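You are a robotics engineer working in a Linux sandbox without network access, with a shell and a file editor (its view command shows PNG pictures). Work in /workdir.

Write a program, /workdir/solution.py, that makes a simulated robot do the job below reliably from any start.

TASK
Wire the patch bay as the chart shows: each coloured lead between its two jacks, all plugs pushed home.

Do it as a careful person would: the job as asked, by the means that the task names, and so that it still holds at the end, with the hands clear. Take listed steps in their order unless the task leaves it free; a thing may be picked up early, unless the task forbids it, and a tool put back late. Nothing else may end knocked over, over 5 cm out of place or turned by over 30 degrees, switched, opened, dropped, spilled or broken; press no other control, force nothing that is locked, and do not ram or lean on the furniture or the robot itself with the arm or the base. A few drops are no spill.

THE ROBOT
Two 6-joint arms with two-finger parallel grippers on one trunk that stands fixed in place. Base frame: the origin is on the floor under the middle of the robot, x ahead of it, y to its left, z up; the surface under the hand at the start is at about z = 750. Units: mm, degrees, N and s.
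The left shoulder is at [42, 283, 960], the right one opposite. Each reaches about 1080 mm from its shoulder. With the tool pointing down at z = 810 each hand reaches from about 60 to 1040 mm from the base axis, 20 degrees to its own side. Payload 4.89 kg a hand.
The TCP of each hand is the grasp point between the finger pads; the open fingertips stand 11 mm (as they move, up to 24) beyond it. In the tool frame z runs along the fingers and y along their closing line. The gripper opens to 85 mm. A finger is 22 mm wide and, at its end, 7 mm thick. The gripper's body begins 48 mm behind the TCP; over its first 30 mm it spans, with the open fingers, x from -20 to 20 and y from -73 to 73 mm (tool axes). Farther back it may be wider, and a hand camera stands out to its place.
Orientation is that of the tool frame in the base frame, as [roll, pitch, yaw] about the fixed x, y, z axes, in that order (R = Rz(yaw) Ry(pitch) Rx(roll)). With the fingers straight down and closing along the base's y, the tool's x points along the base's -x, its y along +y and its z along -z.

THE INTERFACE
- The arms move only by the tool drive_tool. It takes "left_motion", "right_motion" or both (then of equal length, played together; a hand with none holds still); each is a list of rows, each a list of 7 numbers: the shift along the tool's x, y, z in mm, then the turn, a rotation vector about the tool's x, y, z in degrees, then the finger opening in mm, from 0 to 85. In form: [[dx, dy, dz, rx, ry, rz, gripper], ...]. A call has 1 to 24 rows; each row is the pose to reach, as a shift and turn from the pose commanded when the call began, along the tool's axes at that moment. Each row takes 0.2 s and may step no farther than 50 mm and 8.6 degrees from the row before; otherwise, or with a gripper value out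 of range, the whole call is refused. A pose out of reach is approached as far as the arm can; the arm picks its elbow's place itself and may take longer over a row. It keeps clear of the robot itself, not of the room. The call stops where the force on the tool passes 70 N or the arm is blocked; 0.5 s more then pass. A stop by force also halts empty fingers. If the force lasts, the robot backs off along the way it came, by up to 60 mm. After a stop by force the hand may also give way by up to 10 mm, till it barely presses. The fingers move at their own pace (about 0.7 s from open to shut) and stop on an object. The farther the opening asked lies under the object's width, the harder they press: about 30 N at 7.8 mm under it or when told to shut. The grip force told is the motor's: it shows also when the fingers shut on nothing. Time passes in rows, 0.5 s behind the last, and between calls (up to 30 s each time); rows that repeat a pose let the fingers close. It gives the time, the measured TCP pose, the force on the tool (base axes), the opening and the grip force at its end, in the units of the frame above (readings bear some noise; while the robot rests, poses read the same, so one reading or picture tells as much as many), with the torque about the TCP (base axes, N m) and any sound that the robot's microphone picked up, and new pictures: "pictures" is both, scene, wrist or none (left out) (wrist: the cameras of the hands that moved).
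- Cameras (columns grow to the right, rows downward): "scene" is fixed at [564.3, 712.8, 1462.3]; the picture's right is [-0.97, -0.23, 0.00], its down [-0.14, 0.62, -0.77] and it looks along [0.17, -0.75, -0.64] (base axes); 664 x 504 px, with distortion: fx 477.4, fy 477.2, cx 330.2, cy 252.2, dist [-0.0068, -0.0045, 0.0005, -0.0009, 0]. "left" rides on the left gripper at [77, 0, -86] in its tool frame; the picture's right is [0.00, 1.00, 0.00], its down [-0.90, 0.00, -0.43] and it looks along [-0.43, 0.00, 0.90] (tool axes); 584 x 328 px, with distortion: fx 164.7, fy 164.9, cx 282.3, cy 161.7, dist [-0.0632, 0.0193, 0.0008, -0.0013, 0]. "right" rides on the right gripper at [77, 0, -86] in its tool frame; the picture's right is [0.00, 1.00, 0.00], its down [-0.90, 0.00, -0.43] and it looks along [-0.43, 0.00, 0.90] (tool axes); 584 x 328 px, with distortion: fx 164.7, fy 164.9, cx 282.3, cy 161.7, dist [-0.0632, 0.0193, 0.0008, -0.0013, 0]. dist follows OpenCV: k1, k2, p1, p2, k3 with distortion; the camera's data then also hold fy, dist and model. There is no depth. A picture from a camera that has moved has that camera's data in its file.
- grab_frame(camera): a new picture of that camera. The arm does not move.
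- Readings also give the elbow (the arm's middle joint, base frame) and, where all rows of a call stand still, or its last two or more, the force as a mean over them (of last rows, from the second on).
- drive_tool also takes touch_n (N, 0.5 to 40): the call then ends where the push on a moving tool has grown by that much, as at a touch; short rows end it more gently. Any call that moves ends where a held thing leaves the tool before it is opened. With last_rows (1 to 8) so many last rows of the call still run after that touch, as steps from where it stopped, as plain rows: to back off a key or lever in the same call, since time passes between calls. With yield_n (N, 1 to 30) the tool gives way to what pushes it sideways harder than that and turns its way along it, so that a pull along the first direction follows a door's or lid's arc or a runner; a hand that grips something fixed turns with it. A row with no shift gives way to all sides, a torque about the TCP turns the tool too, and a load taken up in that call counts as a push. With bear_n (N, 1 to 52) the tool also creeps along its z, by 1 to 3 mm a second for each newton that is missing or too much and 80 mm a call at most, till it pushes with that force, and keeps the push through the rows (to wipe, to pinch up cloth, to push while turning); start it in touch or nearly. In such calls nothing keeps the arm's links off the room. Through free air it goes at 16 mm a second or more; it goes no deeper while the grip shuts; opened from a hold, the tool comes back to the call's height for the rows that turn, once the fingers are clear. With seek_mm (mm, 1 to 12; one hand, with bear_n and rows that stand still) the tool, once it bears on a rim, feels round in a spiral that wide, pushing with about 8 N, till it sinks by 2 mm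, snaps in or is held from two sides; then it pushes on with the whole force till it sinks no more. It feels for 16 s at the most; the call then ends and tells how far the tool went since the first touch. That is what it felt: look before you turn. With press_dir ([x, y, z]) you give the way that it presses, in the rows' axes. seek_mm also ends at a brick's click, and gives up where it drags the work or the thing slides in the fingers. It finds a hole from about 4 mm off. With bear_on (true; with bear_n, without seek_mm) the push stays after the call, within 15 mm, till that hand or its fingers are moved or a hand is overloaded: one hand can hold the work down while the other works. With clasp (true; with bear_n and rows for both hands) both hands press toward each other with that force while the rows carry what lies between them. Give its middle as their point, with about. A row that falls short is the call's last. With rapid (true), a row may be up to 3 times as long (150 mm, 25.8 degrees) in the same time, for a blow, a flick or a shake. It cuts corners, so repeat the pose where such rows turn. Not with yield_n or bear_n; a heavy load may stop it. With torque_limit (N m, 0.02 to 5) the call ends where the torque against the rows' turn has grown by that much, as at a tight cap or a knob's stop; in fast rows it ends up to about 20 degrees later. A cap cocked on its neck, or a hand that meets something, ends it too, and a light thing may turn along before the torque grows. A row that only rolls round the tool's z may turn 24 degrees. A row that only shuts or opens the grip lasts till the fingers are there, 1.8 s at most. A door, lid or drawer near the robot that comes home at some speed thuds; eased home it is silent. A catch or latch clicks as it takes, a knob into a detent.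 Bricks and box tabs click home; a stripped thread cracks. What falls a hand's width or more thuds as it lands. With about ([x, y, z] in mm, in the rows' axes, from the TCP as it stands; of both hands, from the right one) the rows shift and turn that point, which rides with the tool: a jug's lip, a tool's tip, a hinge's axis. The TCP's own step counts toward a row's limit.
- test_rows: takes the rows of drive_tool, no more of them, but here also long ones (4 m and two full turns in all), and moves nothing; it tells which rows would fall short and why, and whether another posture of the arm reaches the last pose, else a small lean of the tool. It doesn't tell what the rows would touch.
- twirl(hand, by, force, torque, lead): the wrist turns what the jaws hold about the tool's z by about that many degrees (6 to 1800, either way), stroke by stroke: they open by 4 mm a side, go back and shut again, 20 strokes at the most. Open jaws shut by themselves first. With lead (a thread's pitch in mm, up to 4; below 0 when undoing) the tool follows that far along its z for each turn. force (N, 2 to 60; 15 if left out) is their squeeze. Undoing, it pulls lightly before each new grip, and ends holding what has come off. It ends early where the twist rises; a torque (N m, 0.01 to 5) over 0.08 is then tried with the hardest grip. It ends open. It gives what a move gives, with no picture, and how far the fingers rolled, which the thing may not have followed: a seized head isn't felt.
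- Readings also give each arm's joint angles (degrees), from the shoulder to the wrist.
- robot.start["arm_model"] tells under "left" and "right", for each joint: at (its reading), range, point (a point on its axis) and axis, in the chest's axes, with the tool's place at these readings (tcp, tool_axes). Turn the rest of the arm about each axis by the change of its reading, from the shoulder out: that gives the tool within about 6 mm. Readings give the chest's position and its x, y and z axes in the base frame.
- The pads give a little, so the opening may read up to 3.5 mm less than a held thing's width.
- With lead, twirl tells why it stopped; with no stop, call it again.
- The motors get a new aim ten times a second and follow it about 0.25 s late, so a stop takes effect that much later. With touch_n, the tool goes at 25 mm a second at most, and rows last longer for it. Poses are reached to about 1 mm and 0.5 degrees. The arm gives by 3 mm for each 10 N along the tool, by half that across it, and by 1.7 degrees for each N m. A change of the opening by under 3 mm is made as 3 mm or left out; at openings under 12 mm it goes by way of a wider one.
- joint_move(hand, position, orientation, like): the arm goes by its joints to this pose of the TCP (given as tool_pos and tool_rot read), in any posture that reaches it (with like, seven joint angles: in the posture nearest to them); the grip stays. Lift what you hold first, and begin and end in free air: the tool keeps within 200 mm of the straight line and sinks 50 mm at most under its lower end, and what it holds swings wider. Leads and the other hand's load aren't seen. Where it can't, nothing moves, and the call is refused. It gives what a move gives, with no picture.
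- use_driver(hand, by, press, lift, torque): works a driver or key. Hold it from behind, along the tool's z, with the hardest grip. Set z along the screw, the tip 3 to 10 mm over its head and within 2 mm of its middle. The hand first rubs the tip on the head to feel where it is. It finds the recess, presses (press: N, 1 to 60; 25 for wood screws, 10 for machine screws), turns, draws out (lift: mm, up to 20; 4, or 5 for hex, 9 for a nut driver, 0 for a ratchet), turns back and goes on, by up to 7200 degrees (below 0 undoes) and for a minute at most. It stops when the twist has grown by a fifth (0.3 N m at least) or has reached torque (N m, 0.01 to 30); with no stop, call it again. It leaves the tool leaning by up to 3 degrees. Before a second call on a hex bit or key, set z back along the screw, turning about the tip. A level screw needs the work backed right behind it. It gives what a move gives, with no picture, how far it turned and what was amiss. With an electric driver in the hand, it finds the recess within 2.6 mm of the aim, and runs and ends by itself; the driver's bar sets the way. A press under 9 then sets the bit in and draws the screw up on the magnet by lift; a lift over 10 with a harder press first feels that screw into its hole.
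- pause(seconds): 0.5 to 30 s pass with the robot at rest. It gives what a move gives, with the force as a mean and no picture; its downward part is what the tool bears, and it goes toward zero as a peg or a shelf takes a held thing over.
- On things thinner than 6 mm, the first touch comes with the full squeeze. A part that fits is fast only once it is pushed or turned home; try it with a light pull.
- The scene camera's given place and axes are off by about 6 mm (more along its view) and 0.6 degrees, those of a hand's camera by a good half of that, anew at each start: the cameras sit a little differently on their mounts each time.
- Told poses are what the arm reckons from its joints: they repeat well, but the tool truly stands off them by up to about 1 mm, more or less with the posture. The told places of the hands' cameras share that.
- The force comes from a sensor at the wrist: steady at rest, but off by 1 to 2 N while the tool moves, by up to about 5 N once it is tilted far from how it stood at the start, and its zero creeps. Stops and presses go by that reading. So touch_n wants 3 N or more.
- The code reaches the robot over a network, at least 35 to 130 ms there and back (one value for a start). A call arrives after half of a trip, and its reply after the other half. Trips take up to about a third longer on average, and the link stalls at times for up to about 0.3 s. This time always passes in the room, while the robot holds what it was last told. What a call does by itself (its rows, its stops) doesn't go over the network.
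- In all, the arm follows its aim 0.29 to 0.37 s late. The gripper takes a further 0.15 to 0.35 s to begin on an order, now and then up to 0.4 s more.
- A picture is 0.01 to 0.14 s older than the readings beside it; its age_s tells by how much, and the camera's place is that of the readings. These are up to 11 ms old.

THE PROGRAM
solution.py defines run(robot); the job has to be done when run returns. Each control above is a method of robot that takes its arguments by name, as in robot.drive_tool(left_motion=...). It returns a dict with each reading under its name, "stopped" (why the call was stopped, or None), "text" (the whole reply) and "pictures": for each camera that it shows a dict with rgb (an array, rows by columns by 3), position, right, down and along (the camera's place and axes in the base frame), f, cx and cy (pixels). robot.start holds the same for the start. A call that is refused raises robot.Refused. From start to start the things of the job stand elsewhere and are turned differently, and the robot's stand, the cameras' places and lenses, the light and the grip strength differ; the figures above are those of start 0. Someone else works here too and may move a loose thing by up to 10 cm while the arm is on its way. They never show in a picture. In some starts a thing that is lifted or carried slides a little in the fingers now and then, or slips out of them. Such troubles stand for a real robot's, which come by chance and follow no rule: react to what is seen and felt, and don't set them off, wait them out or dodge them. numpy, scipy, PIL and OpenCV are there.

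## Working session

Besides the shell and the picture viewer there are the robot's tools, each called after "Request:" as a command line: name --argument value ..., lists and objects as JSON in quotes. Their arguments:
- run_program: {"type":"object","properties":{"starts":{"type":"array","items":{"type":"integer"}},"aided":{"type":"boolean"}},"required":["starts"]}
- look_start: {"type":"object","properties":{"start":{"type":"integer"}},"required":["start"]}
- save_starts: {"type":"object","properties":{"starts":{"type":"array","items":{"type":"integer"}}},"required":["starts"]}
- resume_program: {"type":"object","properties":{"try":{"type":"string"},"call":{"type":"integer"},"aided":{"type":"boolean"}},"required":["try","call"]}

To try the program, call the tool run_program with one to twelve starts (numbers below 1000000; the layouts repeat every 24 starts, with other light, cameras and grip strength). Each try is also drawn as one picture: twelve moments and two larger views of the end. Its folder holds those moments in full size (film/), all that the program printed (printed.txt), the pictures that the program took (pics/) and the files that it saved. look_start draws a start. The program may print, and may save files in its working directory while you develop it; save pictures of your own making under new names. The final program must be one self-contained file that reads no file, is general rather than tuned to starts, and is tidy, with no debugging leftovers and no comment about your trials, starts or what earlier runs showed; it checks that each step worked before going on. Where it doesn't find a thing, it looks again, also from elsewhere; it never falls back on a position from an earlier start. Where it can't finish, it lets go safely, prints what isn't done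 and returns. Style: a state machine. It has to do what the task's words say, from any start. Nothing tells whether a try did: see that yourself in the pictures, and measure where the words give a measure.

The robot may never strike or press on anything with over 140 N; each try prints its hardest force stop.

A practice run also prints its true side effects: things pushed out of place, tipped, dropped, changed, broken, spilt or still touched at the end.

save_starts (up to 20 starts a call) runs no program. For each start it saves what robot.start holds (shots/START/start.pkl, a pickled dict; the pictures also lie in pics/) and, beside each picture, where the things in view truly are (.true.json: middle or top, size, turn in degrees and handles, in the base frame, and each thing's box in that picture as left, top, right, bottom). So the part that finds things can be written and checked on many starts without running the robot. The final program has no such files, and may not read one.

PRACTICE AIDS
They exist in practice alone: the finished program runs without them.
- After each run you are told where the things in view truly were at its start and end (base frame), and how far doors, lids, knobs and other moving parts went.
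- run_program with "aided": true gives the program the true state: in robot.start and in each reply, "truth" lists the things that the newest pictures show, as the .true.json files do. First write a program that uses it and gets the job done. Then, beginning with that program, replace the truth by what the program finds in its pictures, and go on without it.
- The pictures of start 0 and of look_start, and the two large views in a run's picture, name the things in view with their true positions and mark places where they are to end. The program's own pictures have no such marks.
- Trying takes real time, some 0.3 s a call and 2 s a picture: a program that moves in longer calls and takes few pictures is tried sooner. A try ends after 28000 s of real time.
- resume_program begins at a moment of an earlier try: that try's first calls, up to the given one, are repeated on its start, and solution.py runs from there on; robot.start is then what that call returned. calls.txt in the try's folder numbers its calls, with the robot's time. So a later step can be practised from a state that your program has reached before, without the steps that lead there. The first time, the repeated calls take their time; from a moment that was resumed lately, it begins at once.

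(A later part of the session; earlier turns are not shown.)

View /workdir/tmp/v.png

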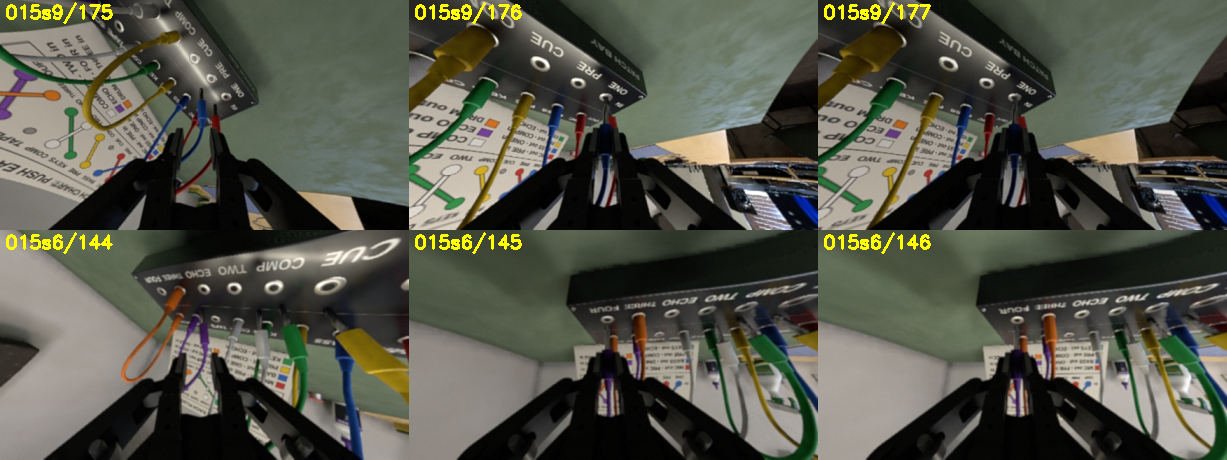

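```bash
cd /workdir; ls; wc -l parts/*; nproc; cat parts/a_base.py parts/b_hand.py parts/c_view.py
```

```text
__pycache__
bak
build.py
dev.py
devhead.py
exp.py
kin.py
lib0.py
parts
pics
py
runs
shots
solution.py
start0
tmp
   201 parts/a_base.py
    78 parts/b_hand.py
   144 parts/c_view.py
   220 parts/d_room.py
   252 parts/e_leads.py
   117 parts/f_arm.py
   283 parts/g_space.py
   329 parts/h_plan.py
    92 parts/i_seat.py
   161 parts/j_work.py
   373 parts/k_job.py
  2250 total
2
"""Wire the patch bay as its chart shows."""
import collections
import contextlib
import dataclasses
import functools
import itertools

import cv2
import numpy as np
from scipy import ndimage, optimize, sparse
from scipy.sparse import csgraph
from scipy.spatial import ConvexHull, cKDTree
from scipy.spatial.transform import Rotation

# ---------------------------------------------------------------- parts (mm)

UP = np.array([0.0, 0.0, 1.0])
TABLE_Z = 750.0
BAY_HEIGHT, BAY_HALF = 52.0, np.array([178.0, 68.0])
COLUMNS, PITCH, ROW_GAP = 8, 40.0, 64.0
OUT, IN = 0, 1
JACKS = list(itertools.product((OUT, IN), range(COLUMNS)))
BARREL_R, BARREL_HALF, SHAFT, CONE = 7.0, 16.0, 30.0, 12.0
TIP = BARREL_HALF + SHAFT
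CORD_R, CORD_LENGTH = 2.5, 260.0
LEG, LEG_GAP, ARCH_HEIGHT = 146.0, 40.0, 170.0
PANEL_Z = TABLE_Z + BAY_HEIGHT
CHART_WIDTH, CHART_LENGTH, CHART_LEAN = 420.0, 300.0, 30.0
CHART_PITCH, CHART_ROWS = 43.8, (221.0, 152.0)
CAMERA_AT = np.array([77.0, 0.0, -86.0])
CAMERA_TILT = 25.4
FAR = 99.0


class Setback(Exception):
    """A step did not work; the lead is looked at afresh."""


# ------------------------------------------------------------------ geometry

def unit(v):
    v = np.asarray(v, float)
    return v / np.maximum(np.linalg.norm(v, axis=-1, keepdims=True), 1e-12)


def dot(a, b):
    return np.sum(a * b, axis=-1)


def flat(v):
    return np.asarray(v, float) * [1.0, 1.0, 0.0]


def heading(degrees):
    a = np.radians(degrees)
    return np.stack([np.cos(a), np.sin(a), np.zeros_like(a)], -1)


def bearing(v):
    return np.degrees(np.arctan2(v[..., 1], v[..., 0]))


def wrap(degrees, low=-180.0):
    return (degrees - low) % 360.0 + low


def angle_between(a, b):
    return np.degrees(np.arccos(np.clip(dot(unit(a), unit(b)), -1.0, 1.0)))


def spin(vector_degrees):
    return Rotation.from_rotvec(vector_degrees, degrees=True).as_matrix()


def spin_of(matrix):
    return Rotation.from_matrix(matrix).as_rotvec(degrees=True)


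def swing(a, b):
    """The least rotation that turns one direction into another."""
    return spin(unit(np.cross(a, b)) * angle_between(a, b)[..., None])


def frame(z, x):
    """Axes (as columns) with the given z and an x as near as possible to the given one."""
    z, x = np.broadcast_arrays(unit(z), np.asarray(x, float))
    x = unit(x - z * dot(x, z)[..., None])
    return np.stack([x, np.cross(z, x), z], -1)


def segment_distance(points, a, b):
    d = b - a
    t = np.clip(dot(points - a, d) / np.maximum(dot(d, d), 1e-9), 0.0, 1.0)
    return np.linalg.norm(points - a - t[..., None] * d, axis=-1)


def turned(R, vectors):
    return np.einsum("...ij,...j->...i", R, vectors)


def ramp(v, low, high):
    return np.clip((v - low) / (high - low), 0.0, 1.0)


class Box:
    def __init__(self, centre, axes, half):
        self.centre, self.axes, self.half = np.asarray(centre, float), axes, np.asarray(half, float)

    def distance(self, points):
        q = np.abs((points - self.centre) @ self.axes) - self.half
        beyond = np.maximum(q, 0.0)
        deepest = np.maximum(np.maximum(q[..., 0], q[..., 1]), q[..., 2])
        return np.sqrt(np.einsum("...i,...i->...", beyond, beyond)) + np.minimum(deepest, 0.0)

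    def rim(self, spacing):
        """Points round the edge of the face that the box's third axis points to."""
        corners = self.half * np.array([[-1, -1, 1], [1, -1, 1], [1, 1, 1], [-1, 1, 1], [-1, -1, 1]])
        sides = [np.linspace(a, b, int(np.linalg.norm(b - a) / spacing), endpoint=False)
                 for a, b in zip(corners, corners[1:])]
        return self.centre + np.concatenate(sides) @ self.axes.T


# ---------------------------------------------------------------- kinematics

class Kinematics:
    """Closed-form kinematics of one arm with its elbow up, from the robot's own arm model."""

    def __init__(self, start, hand):
        model = start["arm_model"][hand]
        chest = np.array(start["chest axes"], float).T
        origin = np.array(start["chest position"], float)
        self.used = [i for i, axis in enumerate(model["axis"]) if np.linalg.norm(axis) > 0.5]
        self.at = np.array(model["at"], float)[self.used]
        self.limits = np.array(model["range"], float)[self.used]
        point = np.array(model["point"], float)[self.used] @ chest.T + origin
        axis = unit(np.array(model["axis"], float)[self.used] @ chest.T)
        tcp = chest @ model["tcp"] + origin
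        tool = chest @ np.array(model["tool_axes"], float).T
        self.base = point[0]
        pitch = unit(flat(axis[1]))
        ahead = np.cross(pitch, UP)
        self.upper = np.hypot((point[2] - point[1]) @ ahead, point[2][2] - point[1][2])
        self.fore = np.hypot((point[3] - point[2]) @ ahead, point[3][2] - point[2][2])
        self.hand_length = abs((tcp - point[4]) @ tool[:, 2])
        wrist = tcp - self.hand_length * tool[:, 2]
        self.offset = (wrist - self.base) @ pitch
        self.wrist_link = np.linalg.norm(wrist - point[4])
        self.link_sign = np.sign(np.cross(tool[:, 2], pitch) @ (wrist - point[4]))
        self.signs = np.sign([axis[0] @ UP, axis[1] @ pitch, axis[2] @ pitch, axis[3] @ pitch,
                              axis[4] @ np.cross(pitch, tool[:, 2]), axis[5] @ tool[:, 2]])
        self.zero = self._angles(tcp, tool)[0]

    def _angles(self, p, R):
        """Geometric joint angles, spare reach and the places of elbow, both wrist knuckles and wrist."""
        z = R[..., 2]
        wrist = p - self.hand_length * z
        w = wrist - self.base
        span = np.maximum(np.hypot(w[..., 0], w[..., 1]), abs(self.offset) + 1.0)
        swing = bearing(w) - np.degrees(np.arcsin(self.offset / span))
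        ahead = heading(swing)
        pitch = np.cross(UP, ahead)
        link = unit(np.cross(z, pitch)) * self.link_sign
        knuckle = wrist - self.wrist_link * link
        r, h = dot(knuckle - self.base, ahead), knuckle[..., 2] - self.base[2]
        d = np.hypot(r, h)
        bend = np.arccos(np.clip((d * d - self.upper ** 2 - self.fore ** 2)
                                 / (2 * self.upper * self.fore), -1.0, 1.0))
        lift = np.arctan2(r, h) - np.arctan2(self.fore * np.sin(bend), self.upper + self.fore * np.cos(bend))
        nod = np.arctan2(dot(link, ahead), link[..., 2]) - lift - bend
        roll = np.degrees(np.arctan2(dot(R[..., 0], np.cross(z, link)), dot(R[..., 0], link)))
        angles = np.stack([swing, np.degrees(lift), np.degrees(bend), np.degrees(nod),
                           angle_between(z, pitch), roll], -1)
        elbow = self.base + self.upper * (np.sin(lift)[..., None] * ahead + np.cos(lift)[..., None] * UP)
        joints = np.stack([elbow, knuckle - self.offset * pitch, knuckle, wrist], -2)
        return angles, self.upper + self.fore - d, joints

    def solve(self, p, R):
        """Joint readings, the room left to the nearest limit (below 0: out of reach) and joint places."""
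        angles, spare, joints = self._angles(np.asarray(p, float), R)
        q = wrap(self.at + self.signs * (angles - self.zero), self.limits.mean(1) - 180.0)
        room = np.minimum(q - self.limits[:, 0], self.limits[:, 1] - q).min(-1) - 2.0
        upright = np.minimum(angles[..., 4], 180.0 - angles[..., 4]) - 18.0
        return q, np.minimum(np.minimum(room, upright), spare - 6.0), joints

    def pose(self, q):
        """TCP and tool axes at the given joint readings."""
        swing, lift, bend, nod, side, roll = np.moveaxis(self.zero + self.signs * (q - self.at), -1, 0)
        ahead = heading(swing)
        pitch = np.cross(UP, ahead)

        def leaning(degrees):
            a = np.radians(degrees)[..., None]
            return np.sin(a) * ahead + np.cos(a) * UP

        s, r = np.radians(side)[..., None], np.radians(roll)[..., None]
        link = leaning(lift + bend + nod)
        z = np.cos(s) * pitch + np.sin(s) * np.cross(pitch, link) * self.link_sign
        p = (self.base + self.upper * leaning(lift) + self.fore * leaning(lift + bend) + self.offset * pitch
             + self.wrist_link * link + self.hand_length * z)
        return p, frame(z, np.cos(r) * link + np.sin(r) * np.cross(z, link))


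# ---------------------------------------------------------- shape of the hand

def fingertip_reach(opening):
    """How far the fingertips stand beyond the TCP."""
    return np.sqrt(57.5 ** 2 - (opening / 2 - 5.7) ** 2) - 33.2


def hand_parts(opening):
    """Convex parts of the hand in tool axes, each as eight corners."""
    h, tip = opening / 2, fingertip_reach(opening)
    crank = np.radians(-7.0 + 52.0 * (1 - opening / 85))
    knee = np.array([30.6 + 31.5 * np.cos(crank), -83.5 + 31.5 * np.sin(crank)])

    def slab(x_low, y_low, z_low, x_high, y_high, z_high):
        return np.array([[sx * x, y, z] for x, ys, z in ((x_low, y_low, z_low), (x_high, y_high, z_high))
                         for sx in (-1, 1) for y in ys])

    finger = [slab(11, (h, h + 8), tip, 11, (h, h + 11), tip - 32),
              slab(11, (h, h + 11), tip - 32, 13.5, (h, h + 31), tip - 47),
              slab(19.5, (h + 1, h + 15), tip - 38, 19.5, (6, 20), -80),
              slab(13.5, (h + 18, h + 32), tip - 47, 12, (knee[0] - 8, knee[0] + 7), knee[1]),
              slab(14, (20, knee[0] + 7), knee[1], 14, (20, 40), -92)]
    palm = [slab(20, (-38, 38), -64, 34, (-38, 38), -82), slab(34, (-38, 38), -82, 38, (-38, 38), -142)]
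    return finger + [part * [1, -1, 1] for part in finger] + palm


def camera_body():
    """The hand camera's housing and its stalk, in tool axes."""
    axes = spin([0.0, -CAMERA_TILT, 0.0])
    housing = [CAMERA_AT + axes @ [x, y, z] for z in (3, -28) for x in (-22, 22) for y in (-22, 22)]
    stalk = [[x + dx, y, z] for x, z in ((80, -112), (36, -135)) for dx in (-10, 10) for y in (-10, 10)]
    return [np.array(housing), np.array(stalk, float)]


class HandShape:
    """Distances to the hand in tool axes. The gap between the fingers counts as part of it."""
    LOW, HIGH, STEP, NEAR = np.array([-80.0, -104.0, -190.0]), np.array([150.0, 104.0, 64.0]), 2.0, 36.0

    def __init__(self, opening):
        gap = [[x, y, z] for x in (-11, 11) for y in (-opening / 2, opening / 2) for z in (fingertip_reach(opening), -64)]
        parts = hand_parts(opening) + camera_body()
        self.corners = np.unique(np.concatenate(parts).round(1), axis=0)
        self.field = np.full(self._cell(self.HIGH) + 1, FAR, np.float32)
        for part in parts + [np.array(gap, float)]:
            low = np.maximum(self._cell(part.min(0) - self.NEAR), 1)
            high = np.minimum(self._cell(part.max(0) + self.NEAR), np.array(self.field.shape) - 1)
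            x, y, z = (self.LOW[k] + self.STEP * np.arange(low[k], high[k], dtype=np.float32) for k in range(3))
            planes = np.unique(ConvexHull(part).equations.round(4), axis=0)
            faces = functools.reduce(np.maximum, (a * x[:, None, None] + b * y[:, None] + c * z + d for a, b, c, d in planes))
            beyond = [np.maximum(np.maximum(part[:, k].min() - v, v - part[:, k].max()), 0.0) for k, v in enumerate((x, y, z))]
            bounds = np.sqrt(beyond[0][:, None, None] ** 2 + beyond[1][:, None] ** 2 + beyond[2] ** 2)
            block = self.field[low[0]:high[0], low[1]:high[1], low[2]:high[2]]
            np.minimum(block, np.where(bounds > 0, np.maximum(faces, bounds), faces), out=block)

    def _cell(self, points):
        return np.rint((points - self.LOW) / self.STEP).astype(np.int32)

    def distance(self, points):
        cell = np.clip(self._cell(points), 0, np.array(self.field.shape, np.int32) - 1)
        return self.field[cell[..., 0], cell[..., 1], cell[..., 2]]


hand_shape = functools.lru_cache(maxsize=None)(HandShape)


def arm_links(base, joints, p, R):
    """The arm's links as (one end, other end, radius, number of balls that fill it)."""
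    elbow, outer, inner, wrist = np.moveaxis(joints, -2, 0)
    side, z = unit(inner - outer), R[..., 2]
    return [(base + 138 * side, elbow + 138 * side, 60.0, 5), (elbow, elbow + 160 * side, 62.0, 3),
            (elbow - 15 * side, outer - 20 * side, 50.0, 8), (outer - 30 * side, inner, 48.0, 4),
            (inner + 30 * unit(inner - wrist), wrist, 48.0, 4), (wrist - 30 * z, p - 150 * z, 45.0, 4)]


def link_balls(links):
    centres = [a + (b - a) * t for a, b, _, count in links for t in np.linspace(0, 1, count)]
    return np.stack(centres, -2), np.concatenate([[radius] * count for _, _, radius, count in links])

# ------------------------------------------------------------------- pictures

MAT_TINT = np.array([0.905, 1.0, 0.81])
HUES = {"red": (3, 9), "orange": (25, 8), "yellow": (47, 10), "green": (135, 22),
        "blue": (218, 20), "purple": (278, 25)}
COLOURS = list(HUES) + ["white"]
CAMERA_AXES = spin([0.0, -CAMERA_TILT, 0.0]) @ np.array([[0, -1.0, 0], [1, 0, 0], [0, 0, 1]])


def mat_pixels(hsv):
    return (hsv[..., 0] > 60) & (hsv[..., 0] < 170) & (hsv[..., 1] > 0.08) & (hsv[..., 1] < 0.4) & (hsv[..., 2] > 0.14)


class Camera:
    """What is learnt of one camera: its colour cast and how it truly sits on its mount."""

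    def __init__(self, name, picture):
        self.name = name
        self.mount = np.zeros(6)
        self.gain, self.mat_level, self.mat_share = np.ones(3, np.float32), 0.45, 0.0
        self.balance(picture["rgb"])

    def balance(self, rgb):
        smooth = cv2.blur(rgb.astype(np.float32) / 255, (7, 7))
        mat = mat_pixels(cv2.cvtColor(smooth, cv2.COLOR_RGB2HSV))
        if mat.mean() > 0.05:
            tint = np.median(smooth[mat] / smooth[mat][:, 1:2], axis=0)
            self.mat_level = float(np.median(smooth[mat][:, 1]))
            if mat.mean() > 0.6 * self.mat_share:
                self.gain, self.mat_share = (MAT_TINT / tint).astype(np.float32), max(mat.mean(), self.mat_share)


class View:
    """One picture, with its geometry and the colours found in it."""

    def __init__(self, camera, picture, opening=None):
        self.camera = camera
        camera.balance(picture["rgb"])
        self.rgb = picture["rgb"].astype(np.float32) / 255 * camera.gain
        self.mat_level = camera.mat_level
        self.grey = self.rgb.mean(-1)
        self.hsv = cv2.cvtColor(cv2.GaussianBlur(self.rgb, (0, 0), 0.6), cv2.COLOR_RGB2HSV)
        self.told_place = np.array(picture["position"], float)
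        self.told_axes = frame(picture["along"], picture["right"])
        self.focal = np.array([picture["f"], picture.get("fy", picture["f"])], float)
        self.centre = np.array([picture["cx"], picture["cy"]], float)
        self.dist = np.array(picture.get("dist", np.zeros(5)), float)
        self.masks, self.layers = {}, {}
        self.on_chart = self.on_bay = np.zeros(self.grey.shape, np.float32)
        self.clear = np.ones(self.grey.shape, np.float32)
        if opening is not None:
            self._blank_fingers(opening)

    def _blank_fingers(self, opening):
        axes, place = CAMERA_AXES @ spin(self.camera.mount[3:]), CAMERA_AT + CAMERA_AXES @ self.camera.mount[:3]
        blocked = np.zeros(self.grey.shape, np.uint8)
        for part in hand_parts(opening):
            local = (part - place) @ axes
            local[:, 2] = np.maximum(local[:, 2], 12.0)
            corners = local[:, :2] / local[:, 2:]
            corners = np.where(np.linalg.norm(corners, axis=1, keepdims=True) < 2, self._pixels(local),
                               self.centre + 0.95 * self.focal * corners)
            cv2.fillConvexPoly(blocked, cv2.convexHull(corners.round().astype(np.int32)), 1)
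        dark = cv2.dilate((self.hsv[..., 2] < 0.22).astype(np.uint8), np.ones((3, 3), np.uint8))
        blocked = cv2.erode(blocked, np.ones((5, 5), np.uint8)) | cv2.dilate(blocked, np.ones((9, 9), np.uint8)) & dark
        self.clear[blocked > 0] = 0.0

    def pose(self, mount=None):
        mount = self.camera.mount if mount is None else mount
        return self.told_place + self.told_axes @ mount[:3], self.told_axes @ spin(mount[3:])

    def _pixels(self, local):
        xy = np.clip(local[..., :2] / np.maximum(local[..., 2:], 1e-3), -2.6, 2.6)
        x, y = xy[..., 0], xy[..., 1]
        k1, k2, p1, p2, k3 = self.dist
        r = x * x + y * y
        scale = np.maximum(1 + r * (k1 + r * (k2 + r * k3)), 0.8)
        bent = np.stack([x * scale + 2 * p1 * x * y + p2 * (r + 2 * x * x),
                         y * scale + p1 * (r + 2 * y * y) + 2 * p2 * x * y], -1)
        return np.where(local[..., 2:] > 1.0, bent * self.focal + self.centre, -1e4)

    def project(self, points, mount=None):
        place, axes = self.pose(mount)
        return self._pixels((np.asarray(points, float) - place) @ axes)

    def cover(self, points, border=2):
        """The pixels that a convex body with these points on it covers."""
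        place, axes = self.pose()
        local = (points - place) @ axes
        local = local[np.linalg.norm(local[:, :2], axis=1) < 2.6 * local[:, 2]]
        covered = np.zeros(self.grey.shape, np.uint8)
        if len(local) > 2:
            cv2.fillConvexPoly(covered, cv2.convexHull(self._pixels(local).round().astype(np.int32)), 1)
        return cv2.dilate(covered, np.ones((2 * border + 1,) * 2, np.uint8)).astype(np.float32)

    def sample(self, points, *images):
        """The images' values where the points show; 0 outside the picture."""
        uv = self.project(points).astype(np.float32)
        shape, count = uv.shape[:-1], uv[..., 0].size
        uv = np.pad(uv.reshape(-1, 2), ((0, -count % 256), (0, 0))).reshape(-1, 256, 2)
        values = [cv2.remap(image, uv, None, cv2.INTER_LINEAR).reshape((-1,) + image.shape[2:])[:count]
                  .reshape(shape + image.shape[2:]) for image in images]
        return values[0] if len(values) == 1 else values

    def mask(self, colour):
        """How well each pixel fits a lead's colour, from 0 to 1."""
        if colour not in self.masks:
            hue, saturation, value = np.moveaxis(self.hsv, -1, 0)
            if colour == "shaded white":
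                red, green, blue = np.moveaxis(cv2.GaussianBlur(self.rgb, (0, 0), 0.8) + 0.002, -1, 0)
                fit = (ramp(np.abs(red / green - 1.03), 0.1, 0.05) * ramp(np.abs(blue / red - 0.89), 0.11, 0.06)
                       * ramp(green / self.mat_level, 0.35, 0.55))
                fit = np.maximum(fit, self.mask("white"))
            elif colour == "white":
                red, green, blue = np.moveaxis(cv2.GaussianBlur(self.rgb, (0, 0), 0.6), -1, 0)
                level = np.minimum(np.minimum(red, green), blue) / self.mat_level
                above = cv2.morphologyEx(level, cv2.MORPH_TOPHAT, cv2.getStructuringElement(cv2.MORPH_ELLIPSE, (29, 29)))
                greenness = 1 - (red + blue) / np.maximum(2 * green, 0.02)
                fit = ramp(above, 0.15, 0.55) * ramp(saturation, 0.32, 0.22) * ramp(greenness, 0.125, 0.085)
            else:
                middle, width = HUES[colour]
                chroma = saturation * value / (value + 0.03)
                fit = ramp(np.abs(wrap(hue - middle)), 1.5 * width, width) * ramp(value, 0.05, 0.11)
                fit = fit * (ramp(chroma, 0.26, 0.46) if colour == "green" else ramp(chroma, 0.16, 0.46))
            self.masks[colour] = fit.astype(np.float32)
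        return self.masks[colour]

    def layer(self, colour, low=False):
        """A colour's mask and where it can be trusted; `low` is for things on the table, which the bay may hide."""
        if (colour, low) not in self.layers:
            others = np.max([self.mask(other) for other in HUES if other != colour], axis=0)
            solid = cv2.erode(others, np.ones((3, 3), np.uint8))
            known = self.clear * (1 - self.on_chart) * (1 - low * self.on_bay) * ramp(solid, 0.9, 0.6)
            own = self.mask("shaded white" if colour == "white" and not low else colour)
            self.layers[colour, low] = np.dstack([cv2.GaussianBlur(own, (0, 0), 0.7), known]).astype(np.float32)
        return self.layers[colour, low]


def plane_grid(centre, axes, half, step):
    """Points on a plane; the first index runs along axes[:, 0], the second along axes[:, 1]."""
    a, b = (np.arange(-round(h / step), round(h / step) + 1) * step for h in half)
    return centre + a[:, None, None] * axes[:, 0] + b[None, :, None] * axes[:, 1]
```

```bash
cd /workdir; cat parts/k_job.py
```

```text
# -------------------------------------------------------------------- the job

class Job:
    """The state machine. Each state does one step, checks it and returns the next state."""
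    SETBACKS_A_ROUND, ROUNDS, MOVES_A_LEAD = 8, 2, 3

    def __init__(self, robot):
        self.work = Work(robot)
        self.space, self.arms = self.work.space, self.work.arms
        self.wiring = {}
        self.colour = self.options = self.jack = self.lean = None
        self.grasp = self.hold = self.carried = None
        self.views, self.fumbles = [], 0
        self.setbacks, self.moves, self.misses = collections.Counter(), collections.Counter(), collections.Counter()
        self.leans, self.standing = collections.defaultdict(list), set()

    def run(self):
        state = self.survey
        while state is not None:
            note("STATE", getattr(state, "func", state).__name__, self.colour)  #D
            try:
                state = state()
            except Setback as setback:
                note("SETBACK", setback)  #D
                self.setbacks[self.colour] += 1
                state = self.recover if self.setbacks[self.colour] < 2 * self.ROUNDS * self.SETBACKS_A_ROUND else self.finish

    def open_jacks(self, colour):
        return [jack for jack in self.wiring[colour] if jack not in self.space.seated]

    def unstarted(self):
        return [colour for colour in self.wiring if not self.space.jacks_of(colour)]

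    # .................................................................. survey

    def survey(self):
        """Finds the bay and the chart, and reads the chart twice alike."""
        readings = []
        for view in self.work.sweep():
            self.work.find_fixtures(view)
            reading = self.space.chart and self.space.chart.read(view)
            if reading and reading in readings and self.space.bay:
                self.wiring = reading
                note(reading)  #D
                return self.calibrate
            readings.append(reading)
        raise Setback("the bay or the chart could not be made out")

    def calibrate(self):
        failures = []
        for arm in self.arms[::-1]:
            try:
                self.work.calibrate(arm)
            except Setback as setback:
                failures.append(setback)
        if len(failures) == len(self.arms):
            self.wiring = {}
            raise failures[0]
        self.work.align_scene()
        return self.choose_lead

    def choose_lead(self):
        """The back row is filled first, from left to right; then the loose plugs are taken from right to left."""
        space = self.space

        def turn(colour):
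            column = min(self.wiring[colour])[1]
            return self.setbacks[colour] // self.SETBACKS_A_ROUND, (1, -column) if colour in self.standing else (0, column)

        waiting = [colour for colour in self.wiring if self.open_jacks(colour) and turn(colour)[0] < self.ROUNDS]
        if not waiting:
            return self.inspect
        self.colour = colour = min(waiting, key=turn)
        view = self.work.overview()
        moved = self.work.find_fixtures(view)
        self.work.sense_leads([view], self.unstarted())
        if moved:
            self.work.locate_bay()
        self.options = Options(space, colour, min(self.wiring[colour]), self.leans[colour])
        if not space.jacks_of(colour):
            return self.find_lead
        return self.find_second if self.misses[colour] < 3 else self.unplug

    # ..................................................... a lead on the table

    def study(self, colour):
        """Looks at a lead on the table, and at its neighbours, from three sides."""
        self.views = []
        near, low = (170.0, 210.0, 270.0), (42.0, 56.0, 70.0, 84.0)
        for distances, elevations in (((230.0, 280.0, 340.0), (58.0, 70.0, 84.0)), (near, low), (near, low)):
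            lead = self.space.lying[colour]
            self.views.append(self.work.look_at(lead.beads[:, :3], distances, elevations, self.views))
            self.work.sense_leads(self.views, self.unstarted(), lead.middle)
            if colour not in self.space.lying:
                raise Setback(f"the {colour} lead is not where it was")

    def find_lead(self):
        if self.colour not in self.space.lying:
            for view in self.work.sweep():
                self.work.sense_leads([view], self.unstarted())
                if self.colour in self.space.lying:
                    break
            else:
                raise Setback(f"the {self.colour} lead is nowhere to be seen")
        self.study(self.colour)
        return self.plan_lead

    def plan_lead(self):
        """Wires the lead from where it lies, unless it had better be laid elsewhere first."""
        space, colour, options = self.space, self.colour, self.options
        lead, plans = space.lying[colour], [(BLOCKED, None)]
        for arm, plug in itertools.product(self.arms, lead.plugs):
            clutter = space.clutter(colour).plus([beside(lead.beads, plug.centre, plug.axis, TIP, 60.0)])
            plans += [(grasp.cost + options.best(arm, grasp.slant, grasp.side)[0], grasp)
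                      for grasp in wiring_grasps(space, arm, plug, lead.rest(plug), clutter)]
        cost, grasp = min(plans, key=lambda plan: plan[0])
        note("  direct", round(cost, 1), "least", round(options.least(), 1), len(lead.plugs), "plugs", grasp and (grasp.arm.name, grasp.slant, round(grasp.cost, 1), round(grasp.side), options.best(grasp.arm, grasp.slant, grasp.side)))  #D
        if grasp is None or cost > options.least() + 5.0 and self.moves[colour] < self.MOVES_A_LEAD:
            move_cost, *move = plan_move(space, colour, options)
            note("  move", round(move_cost, 1))  #D
            if move_cost < cost + 2.0 and move_cost < BLOCKED and self.moves[colour] < 3 * self.MOVES_A_LEAD:
                return functools.partial(self.move_lead, colour, *move)
        return functools.partial(self.take_first, grasp) if grasp else self.clear_neighbour

    def clear_neighbour(self):
        """Lays the lead that is most in the way somewhere else."""
        tree = cKDTree(self.space.lying[self.colour].beads[:, :3])
        nearness = {colour: np.sum(tree.query(lead.beads[:, :3])[0] < 45.0) for colour, lead in self.space.lying.items()}
        for colour in sorted(nearness, key=nearness.get, reverse=True):
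            if colour != self.colour and nearness[colour] and self.moves[colour] < 2 * self.MOVES_A_LEAD:
                self.study(colour)
                cost, *move = plan_move(self.space, colour)
                if cost < BLOCKED:
                    return functools.partial(self.move_lead, colour, *move)
        raise Setback("the lead cannot be taken hold of")

    def pinch(self, grasp, colour):
        """Goes in, with a last look on the way, and shuts the fingers."""
        arm, (p, R) = grasp.arm, grasp.pose()
        self.work.go(arm, backed_off(p, R), R)
        arm.grip(grasp.opening)
        view = self.work.look(arm)
        if grasp.plug:
            lying = grasp.plug.centre[2] < LYING_Z + 0.1
            plug = refine_plug([view, *self.views], colour, grasp.plug, lying, 2.0) if self.views else grasp.plug
            (fit,), (shown,) = outline_fit(view, colour, plug.centre[None], plug.axis[None], 2.5, lying)
            note("   last look", (plug.centre - grasp.plug.centre).round(1), round(angle_between(plug.axis, grasp.plug.axis), 1), round(fit, 2), round(shown, 2), "|", against(plug, view, colour))  #D
            if shown > 0.5 and fit < 0.2 * shown or np.linalg.norm(plug.centre - grasp.plug.centre) > 7.0:
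                raise Setback("the plug is not where it was")
            grasp = grasp.onto(plug)
            p, R = grasp.pose()
        elif view.sample(grasp.centre + 3.0 * sphere(20), view.mask(colour)).max() < 0.5:
            raise Setback("the cord is not where it was")
        self.grasp = grasp
        arm.creep([backed_off(p, R, share) for share in (0.85, 0.65, 0.45, 0.3, 0.15, 0.0)], [R] * 6, 8.0)
        arm.settle(p, R)
        arm.grip(SHUT)
        note("   width", arm.width, arm.reply[arm.name + "_grasp_force"], (arm.p - p).round(1), arm.force.round(1))  #D
        low, high = (10.0, 16.0) if grasp.plug else (1.2, 7.0)
        if not low < arm.width < high:
            raise Setback(f"the fingers stopped at {arm.width:.0f} mm")
        self.hold = Hold(grasp.slant, grasp.depth)

    def pick_up(self, grasp, colour):
        self.pinch(grasp, colour)
        self.carried = colour
        del self.space.lying[colour]
        grasp.arm.line(grasp.arm.p + 30.0 * UP, step=8.0)

    def lay_down(self, bend, way):
        grasp, arm = self.grasp, self.grasp.arm
        places, axes = grasp.laying(bend, way, 20)
        self.work.go(arm, places[0], axes[0], grasp.load)
        self.work.look(arm)  #D
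        arm.move(places[1:-1], axes[1:-1])
        arm.follow(*straight(arm.p, arm.R, places[-1], axes[-1], 4.0), touch_n=6.0)
        self.space.lying[self.carried] = Lead(beads(laid_out(bend, way), CORD_R))
        self.let_go(OPEN)

    def let_go(self, opening):
        arm = self.grasp.arm
        self.grasp = self.hold = self.carried = None
        self.fumbles = 0
        arm.grip(opening)
        arm.line(backed_off(arm.p, arm.R), step=12.0)

    def move_lead(self, colour, grasp, bend, way):
        note("  grasp", colour, grasp.arm.name, "plug" if grasp.plug else f"cord {grasp.length:.0f}", grasp.slant, grasp.mirrored, round(grasp.cost, 1), grasp.centre.round(), "to", bend.round(), round(bearing(way)))  #D
        self.moves[colour] += 1
        self.pick_up(grasp, colour)
        self.lay_down(bend, way)
        return self.find_lead

    def take_first(self, grasp):
        self.pick_up(grasp, self.colour)
        return self.bring_first

    def bring_first(self):
        """Turns the held plug upright in front of the bay, sees how the lead hangs, and takes it over its jack."""
        grasp, arm, bay = self.grasp, self.grasp.arm, self.space.bay
        self.jack, lean = min(self.wiring[self.colour]), self.options.best(arm, grasp.slant, grasp.side)[1]
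        shifts = np.array(list(itertools.product((-70.0, 0.0, 70.0, 140.0), (-90.0, -130.0, -180.0, -240.0), (180.0, 210.0, 240.0))))
        p, R = self.hold.upright(bay.jack(self.jack) + shifts @ bay.axes.T, lean)
        cost = self.space.cost(arm, p, R, arm.span, self.space.clutter(strict=True), 16.0, grasp.load)
        self.work.go(arm, p[np.argmin(cost + np.linalg.norm(shifts, axis=1) / 300)], R, grasp.load)
        arm.wait(1.0)
        held = self.hold.plug(arm)
        view = self.work.look(arm)
        note("   in hand", against(held, view, self.colour))  #D
        loose = hanging_plug(view, self.colour, held)
        if loose is None:
            raise Setback("the lead does not hang freely")
        self.grasp = grasp = dataclasses.replace(grasp, rest=grasp.pose()[1] @ arm.R.T @ flat(loose.centre - held.centre))
        cost, self.lean = self.options.best(arm, grasp.slant, grasp.side)
        note("   side", round(grasp.side), round(cost, 1), self.jack, wrap(self.lean - bay.yaw).round())  #D
        if cost > self.options.least() + 20.0:
            raise Setback("the lead hangs the wrong way round")
        self.work.go(arm, *self.hold.upright(bay.jack(self.jack) + HOVER * UP, self.lean), grasp.load)
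        arm.wait(1.0)
        return self.seat_plug

    # ........................................................ plugs on the bay

    def seat_plug(self):
        arm, space = self.grasp.arm, self.space
        self.work.track_bay([self.work.look(arm)])
        p, R = self.hold.upright(space.bay.jack(self.jack) + SKIM * UP, self.lean)
        arm.creep(*straight(arm.p, arm.R, p, R, 5.0), 9.0)
        view = self.work.look(arm)
        note("   in hand", against(self.hold.plug(arm), view, self.colour))  #D
        self.work.track_bay([view])
        Seating(arm, self.hold, space.bay.jack(self.jack), self.lean).run()
        space.seated[self.jack] = self.colour
        space.loose.pop(self.colour, None)
        if self.open_jacks(self.colour):
            space.loose[self.colour] = Plug(space.bay.jack(self.jack) + HANG_GAP * heading(self.lean + self.grasp.side) + TIP * UP, -UP, 0.0)
            self.leans[self.colour].append(self.lean)
            self.misses[self.colour] = 0
        self.let_go(NARROW)
        self.work.look(arm)  #D
        return self.find_second if self.open_jacks(self.colour) else self.choose_lead

    def find_second(self):
        """Finds the loose plug of a lead whose other plug is home. Until its turn comes, it has to stand on the panel."""
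        space, colour = self.space, self.colour
        self.misses[colour] += 1
        self.views = []
        for count in range(1, 6):
            anchor, plug = seated_plug(space.bay, space.jacks_of(colour)[0]), space.loose[colour]
            points = np.concatenate([plug.at(np.array([-30.0, 0.0, 30.0])), anchor.centre[None]])
            self.views.append(self.work.look_at(points, (170.0, 200.0, 240.0, 290.0), (16.0, 28.0, 40.0, 52.0), self.views))
            self.work.track_bay(self.views)
            found = loose_plugs(self.views, colour, space.bay, anchor) if count > 1 else []
            if found:
                note("     ", against(found[0], self.views[-1], colour))  #D
                steady = np.linalg.norm(found[0].centre - plug.centre) < 4.0 and angle_between(found[0].axis, plug.axis) < 10.0
                space.loose[colour] = found[0]
                show(self.views, space)  #D
                if steady and count > 2 and found[0].score > 0.45:
                    break
        else:
            self.misses[colour] += 1
            raise Setback("the loose plug was not found")
        if colour in self.standing:
            return self.take_second
        if not stands(space.loose[colour], space.bay) and len(self.leans[colour]) < 3:
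            return self.unplug
        self.standing.add(colour)
        self.misses[colour] = 0
        return self.choose_lead

    def take_second(self):
        """Takes the loose plug and skims it to its jack."""
        space, colour = self.space, self.colour
        plug, anchor, self.jack = space.loose[colour], space.jacks_of(colour)[0], self.open_jacks(colour)[0]
        first, others = seated_plug(space.bay, anchor), space.clutter(colour)
        clutter = others.plus([first.beads()[:6]], [beside(arch(first, plug), plug.centre, plug.axis, TIP, 50.0)])
        lifted = plug.centre + lift_for(plug)
        transfers = functools.lru_cache(maxsize=None)(lambda arm, slant: Transfer(space, arm, Hold(slant, 9.0), anchor, self.jack, others))
        plans = [(60.0, None, None, None)]
        for arm in self.arms:
            for grasp in wiring_grasps(space, arm, plug, first.centre - plug.centre, clutter):
                transfer = transfers(arm, grasp.slant)
                state = transfer.cell(lifted), nearest_lean(lean_of(grasp.pose()[1], plug.axis))
                plans.append((grasp.cost + transfer.to_go[state] + 2.0 * arm.parked, grasp, transfer, state))
        cost, grasp, transfer, state = min(plans, key=lambda plan: plan[0])
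        if grasp is None:
            note("  second plans", sorted(round(p[0], 1) for p in plans)[:3])  #D
            raise Setback("the loose plug cannot be brought to its jack")
        tips, leans = transfer.path(*state)
        note("  second plan", round(cost, 1), grasp.arm.name, grasp.slant, round(grasp.cost, 1), grasp.opening, "leans", wrap(leans - space.bay.yaw).round().astype(int).tolist(), ((tips - space.bay.jack(anchor)) @ space.bay.axes)[:, :2].round().astype(int).tolist())  #D
        self.pinch(grasp, colour)
        arm, self.lean = grasp.arm, leans[-1]
        arm.line(arm.p + lift_for(plug), step=5.0)
        places, axes = self.hold.upright(tips, leans)
        poses = [straight(*a, *b, 8.0, 5.0) for a, b in itertools.pairwise([(arm.p, arm.R), *zip(places, axes)])]
        arm.creep(*map(np.concatenate, zip(*poses)), 10.0)
        return self.seat_plug

    def unplug(self):
        """Draws the seated plug out again, so that the loose one hangs free and can be set down afresh."""
        space, colour = self.space, self.colour
        jack, lean = space.jacks_of(colour)[0], self.leans[colour][-1]
        plug, clutter = seated_plug(space.bay, jack), space.clutter(colour)
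        rest = flat(space.loose[colour].centre - plug.centre)
        grasps = [grasp for arm in self.arms for grasp in wiring_grasps(space, arm, plug, rest, clutter)]
        if not grasps:
            raise Setback("the seated plug cannot be taken hold of")
        grasp = min(grasps, key=lambda g: g.cost + angle_between(-g.inward, heading(lean)) / 10 + self.options.best(g.arm, g.slant, g.side)[0])
        self.views = []
        self.pinch(grasp, colour)
        arm = grasp.arm
        arm.line(arm.p + (SHAFT + SKIM) * UP, step=3.0)
        note("   pulled", arm.force.round(1), arm.width)  #D
        if arm.width < 10.0:
            raise Setback("the plug did not come out")
        del space.seated[jack], space.loose[colour]
        self.standing.discard(colour)
        self.carried = colour
        arm.line(arm.p + HOVER * UP)
        return self.bring_first

    # ................................................................ the end

    def put_back(self):
        """Lays the carried lead in the clear; if that fails again and again, it is lowered where it is."""
        arm = self.grasp.arm
        self.fumbles += 1
        if self.fumbles > 3:
            self.carried = None
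            arm.follow(*straight(arm.p, arm.R, arm.p - (arm.p[2] - TABLE_Z - 30.0) * UP, arm.R, 5.0), touch_n=5.0)
            return
        tip = self.hold.plug(arm).at(TIP)
        if self.space.bay.box().distance(tip) < HOVER - 10.0 and tip[2] > PANEL_Z - SHAFT:
            arm.line(arm.p + (PANEL_Z + HOVER - tip[2]) * UP, step=8.0)
        options = self.options if self.carried == self.colour and self.fumbles == 1 else None
        cost, bend, way = Places(self.space, self.carried, options).choose(self.grasp)
        if cost >= BLOCKED:
            raise Setback("there is no place to lay the lead")
        self.lay_down(bend, way)

    def recover(self):
        """Puts down what the hand holds and draws back, so that the lead can be looked at afresh."""
        if self.carried and self.grasp.arm.width > 1.2:
            self.put_back()
        if self.grasp is not None:
            self.let_go(OPEN)
        if self.wiring:
            return self.choose_lead
        return self.survey if self.setbacks[None] < 3 else self.finish

    def inspect(self):
        return self.finish

    def finish(self):
        for arm in self.arms:
            try:
                self.work.park(arm)
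            except Setback as setback:
                print(f"The {arm.name} arm is not drawn back: {setback}")
        if not self.wiring:
            print("Not done: the bay or the chart could not be made out, so no lead is wired.")
        for colour in self.wiring:
            for row, column in self.open_jacks(colour):
                print(f"Not done: the {colour} plug in {('OUT', 'IN')[row]} jack {column + 1}.")
        return None


def run(robot):
    watch(robot)  #D
    Job(robot).run()
```

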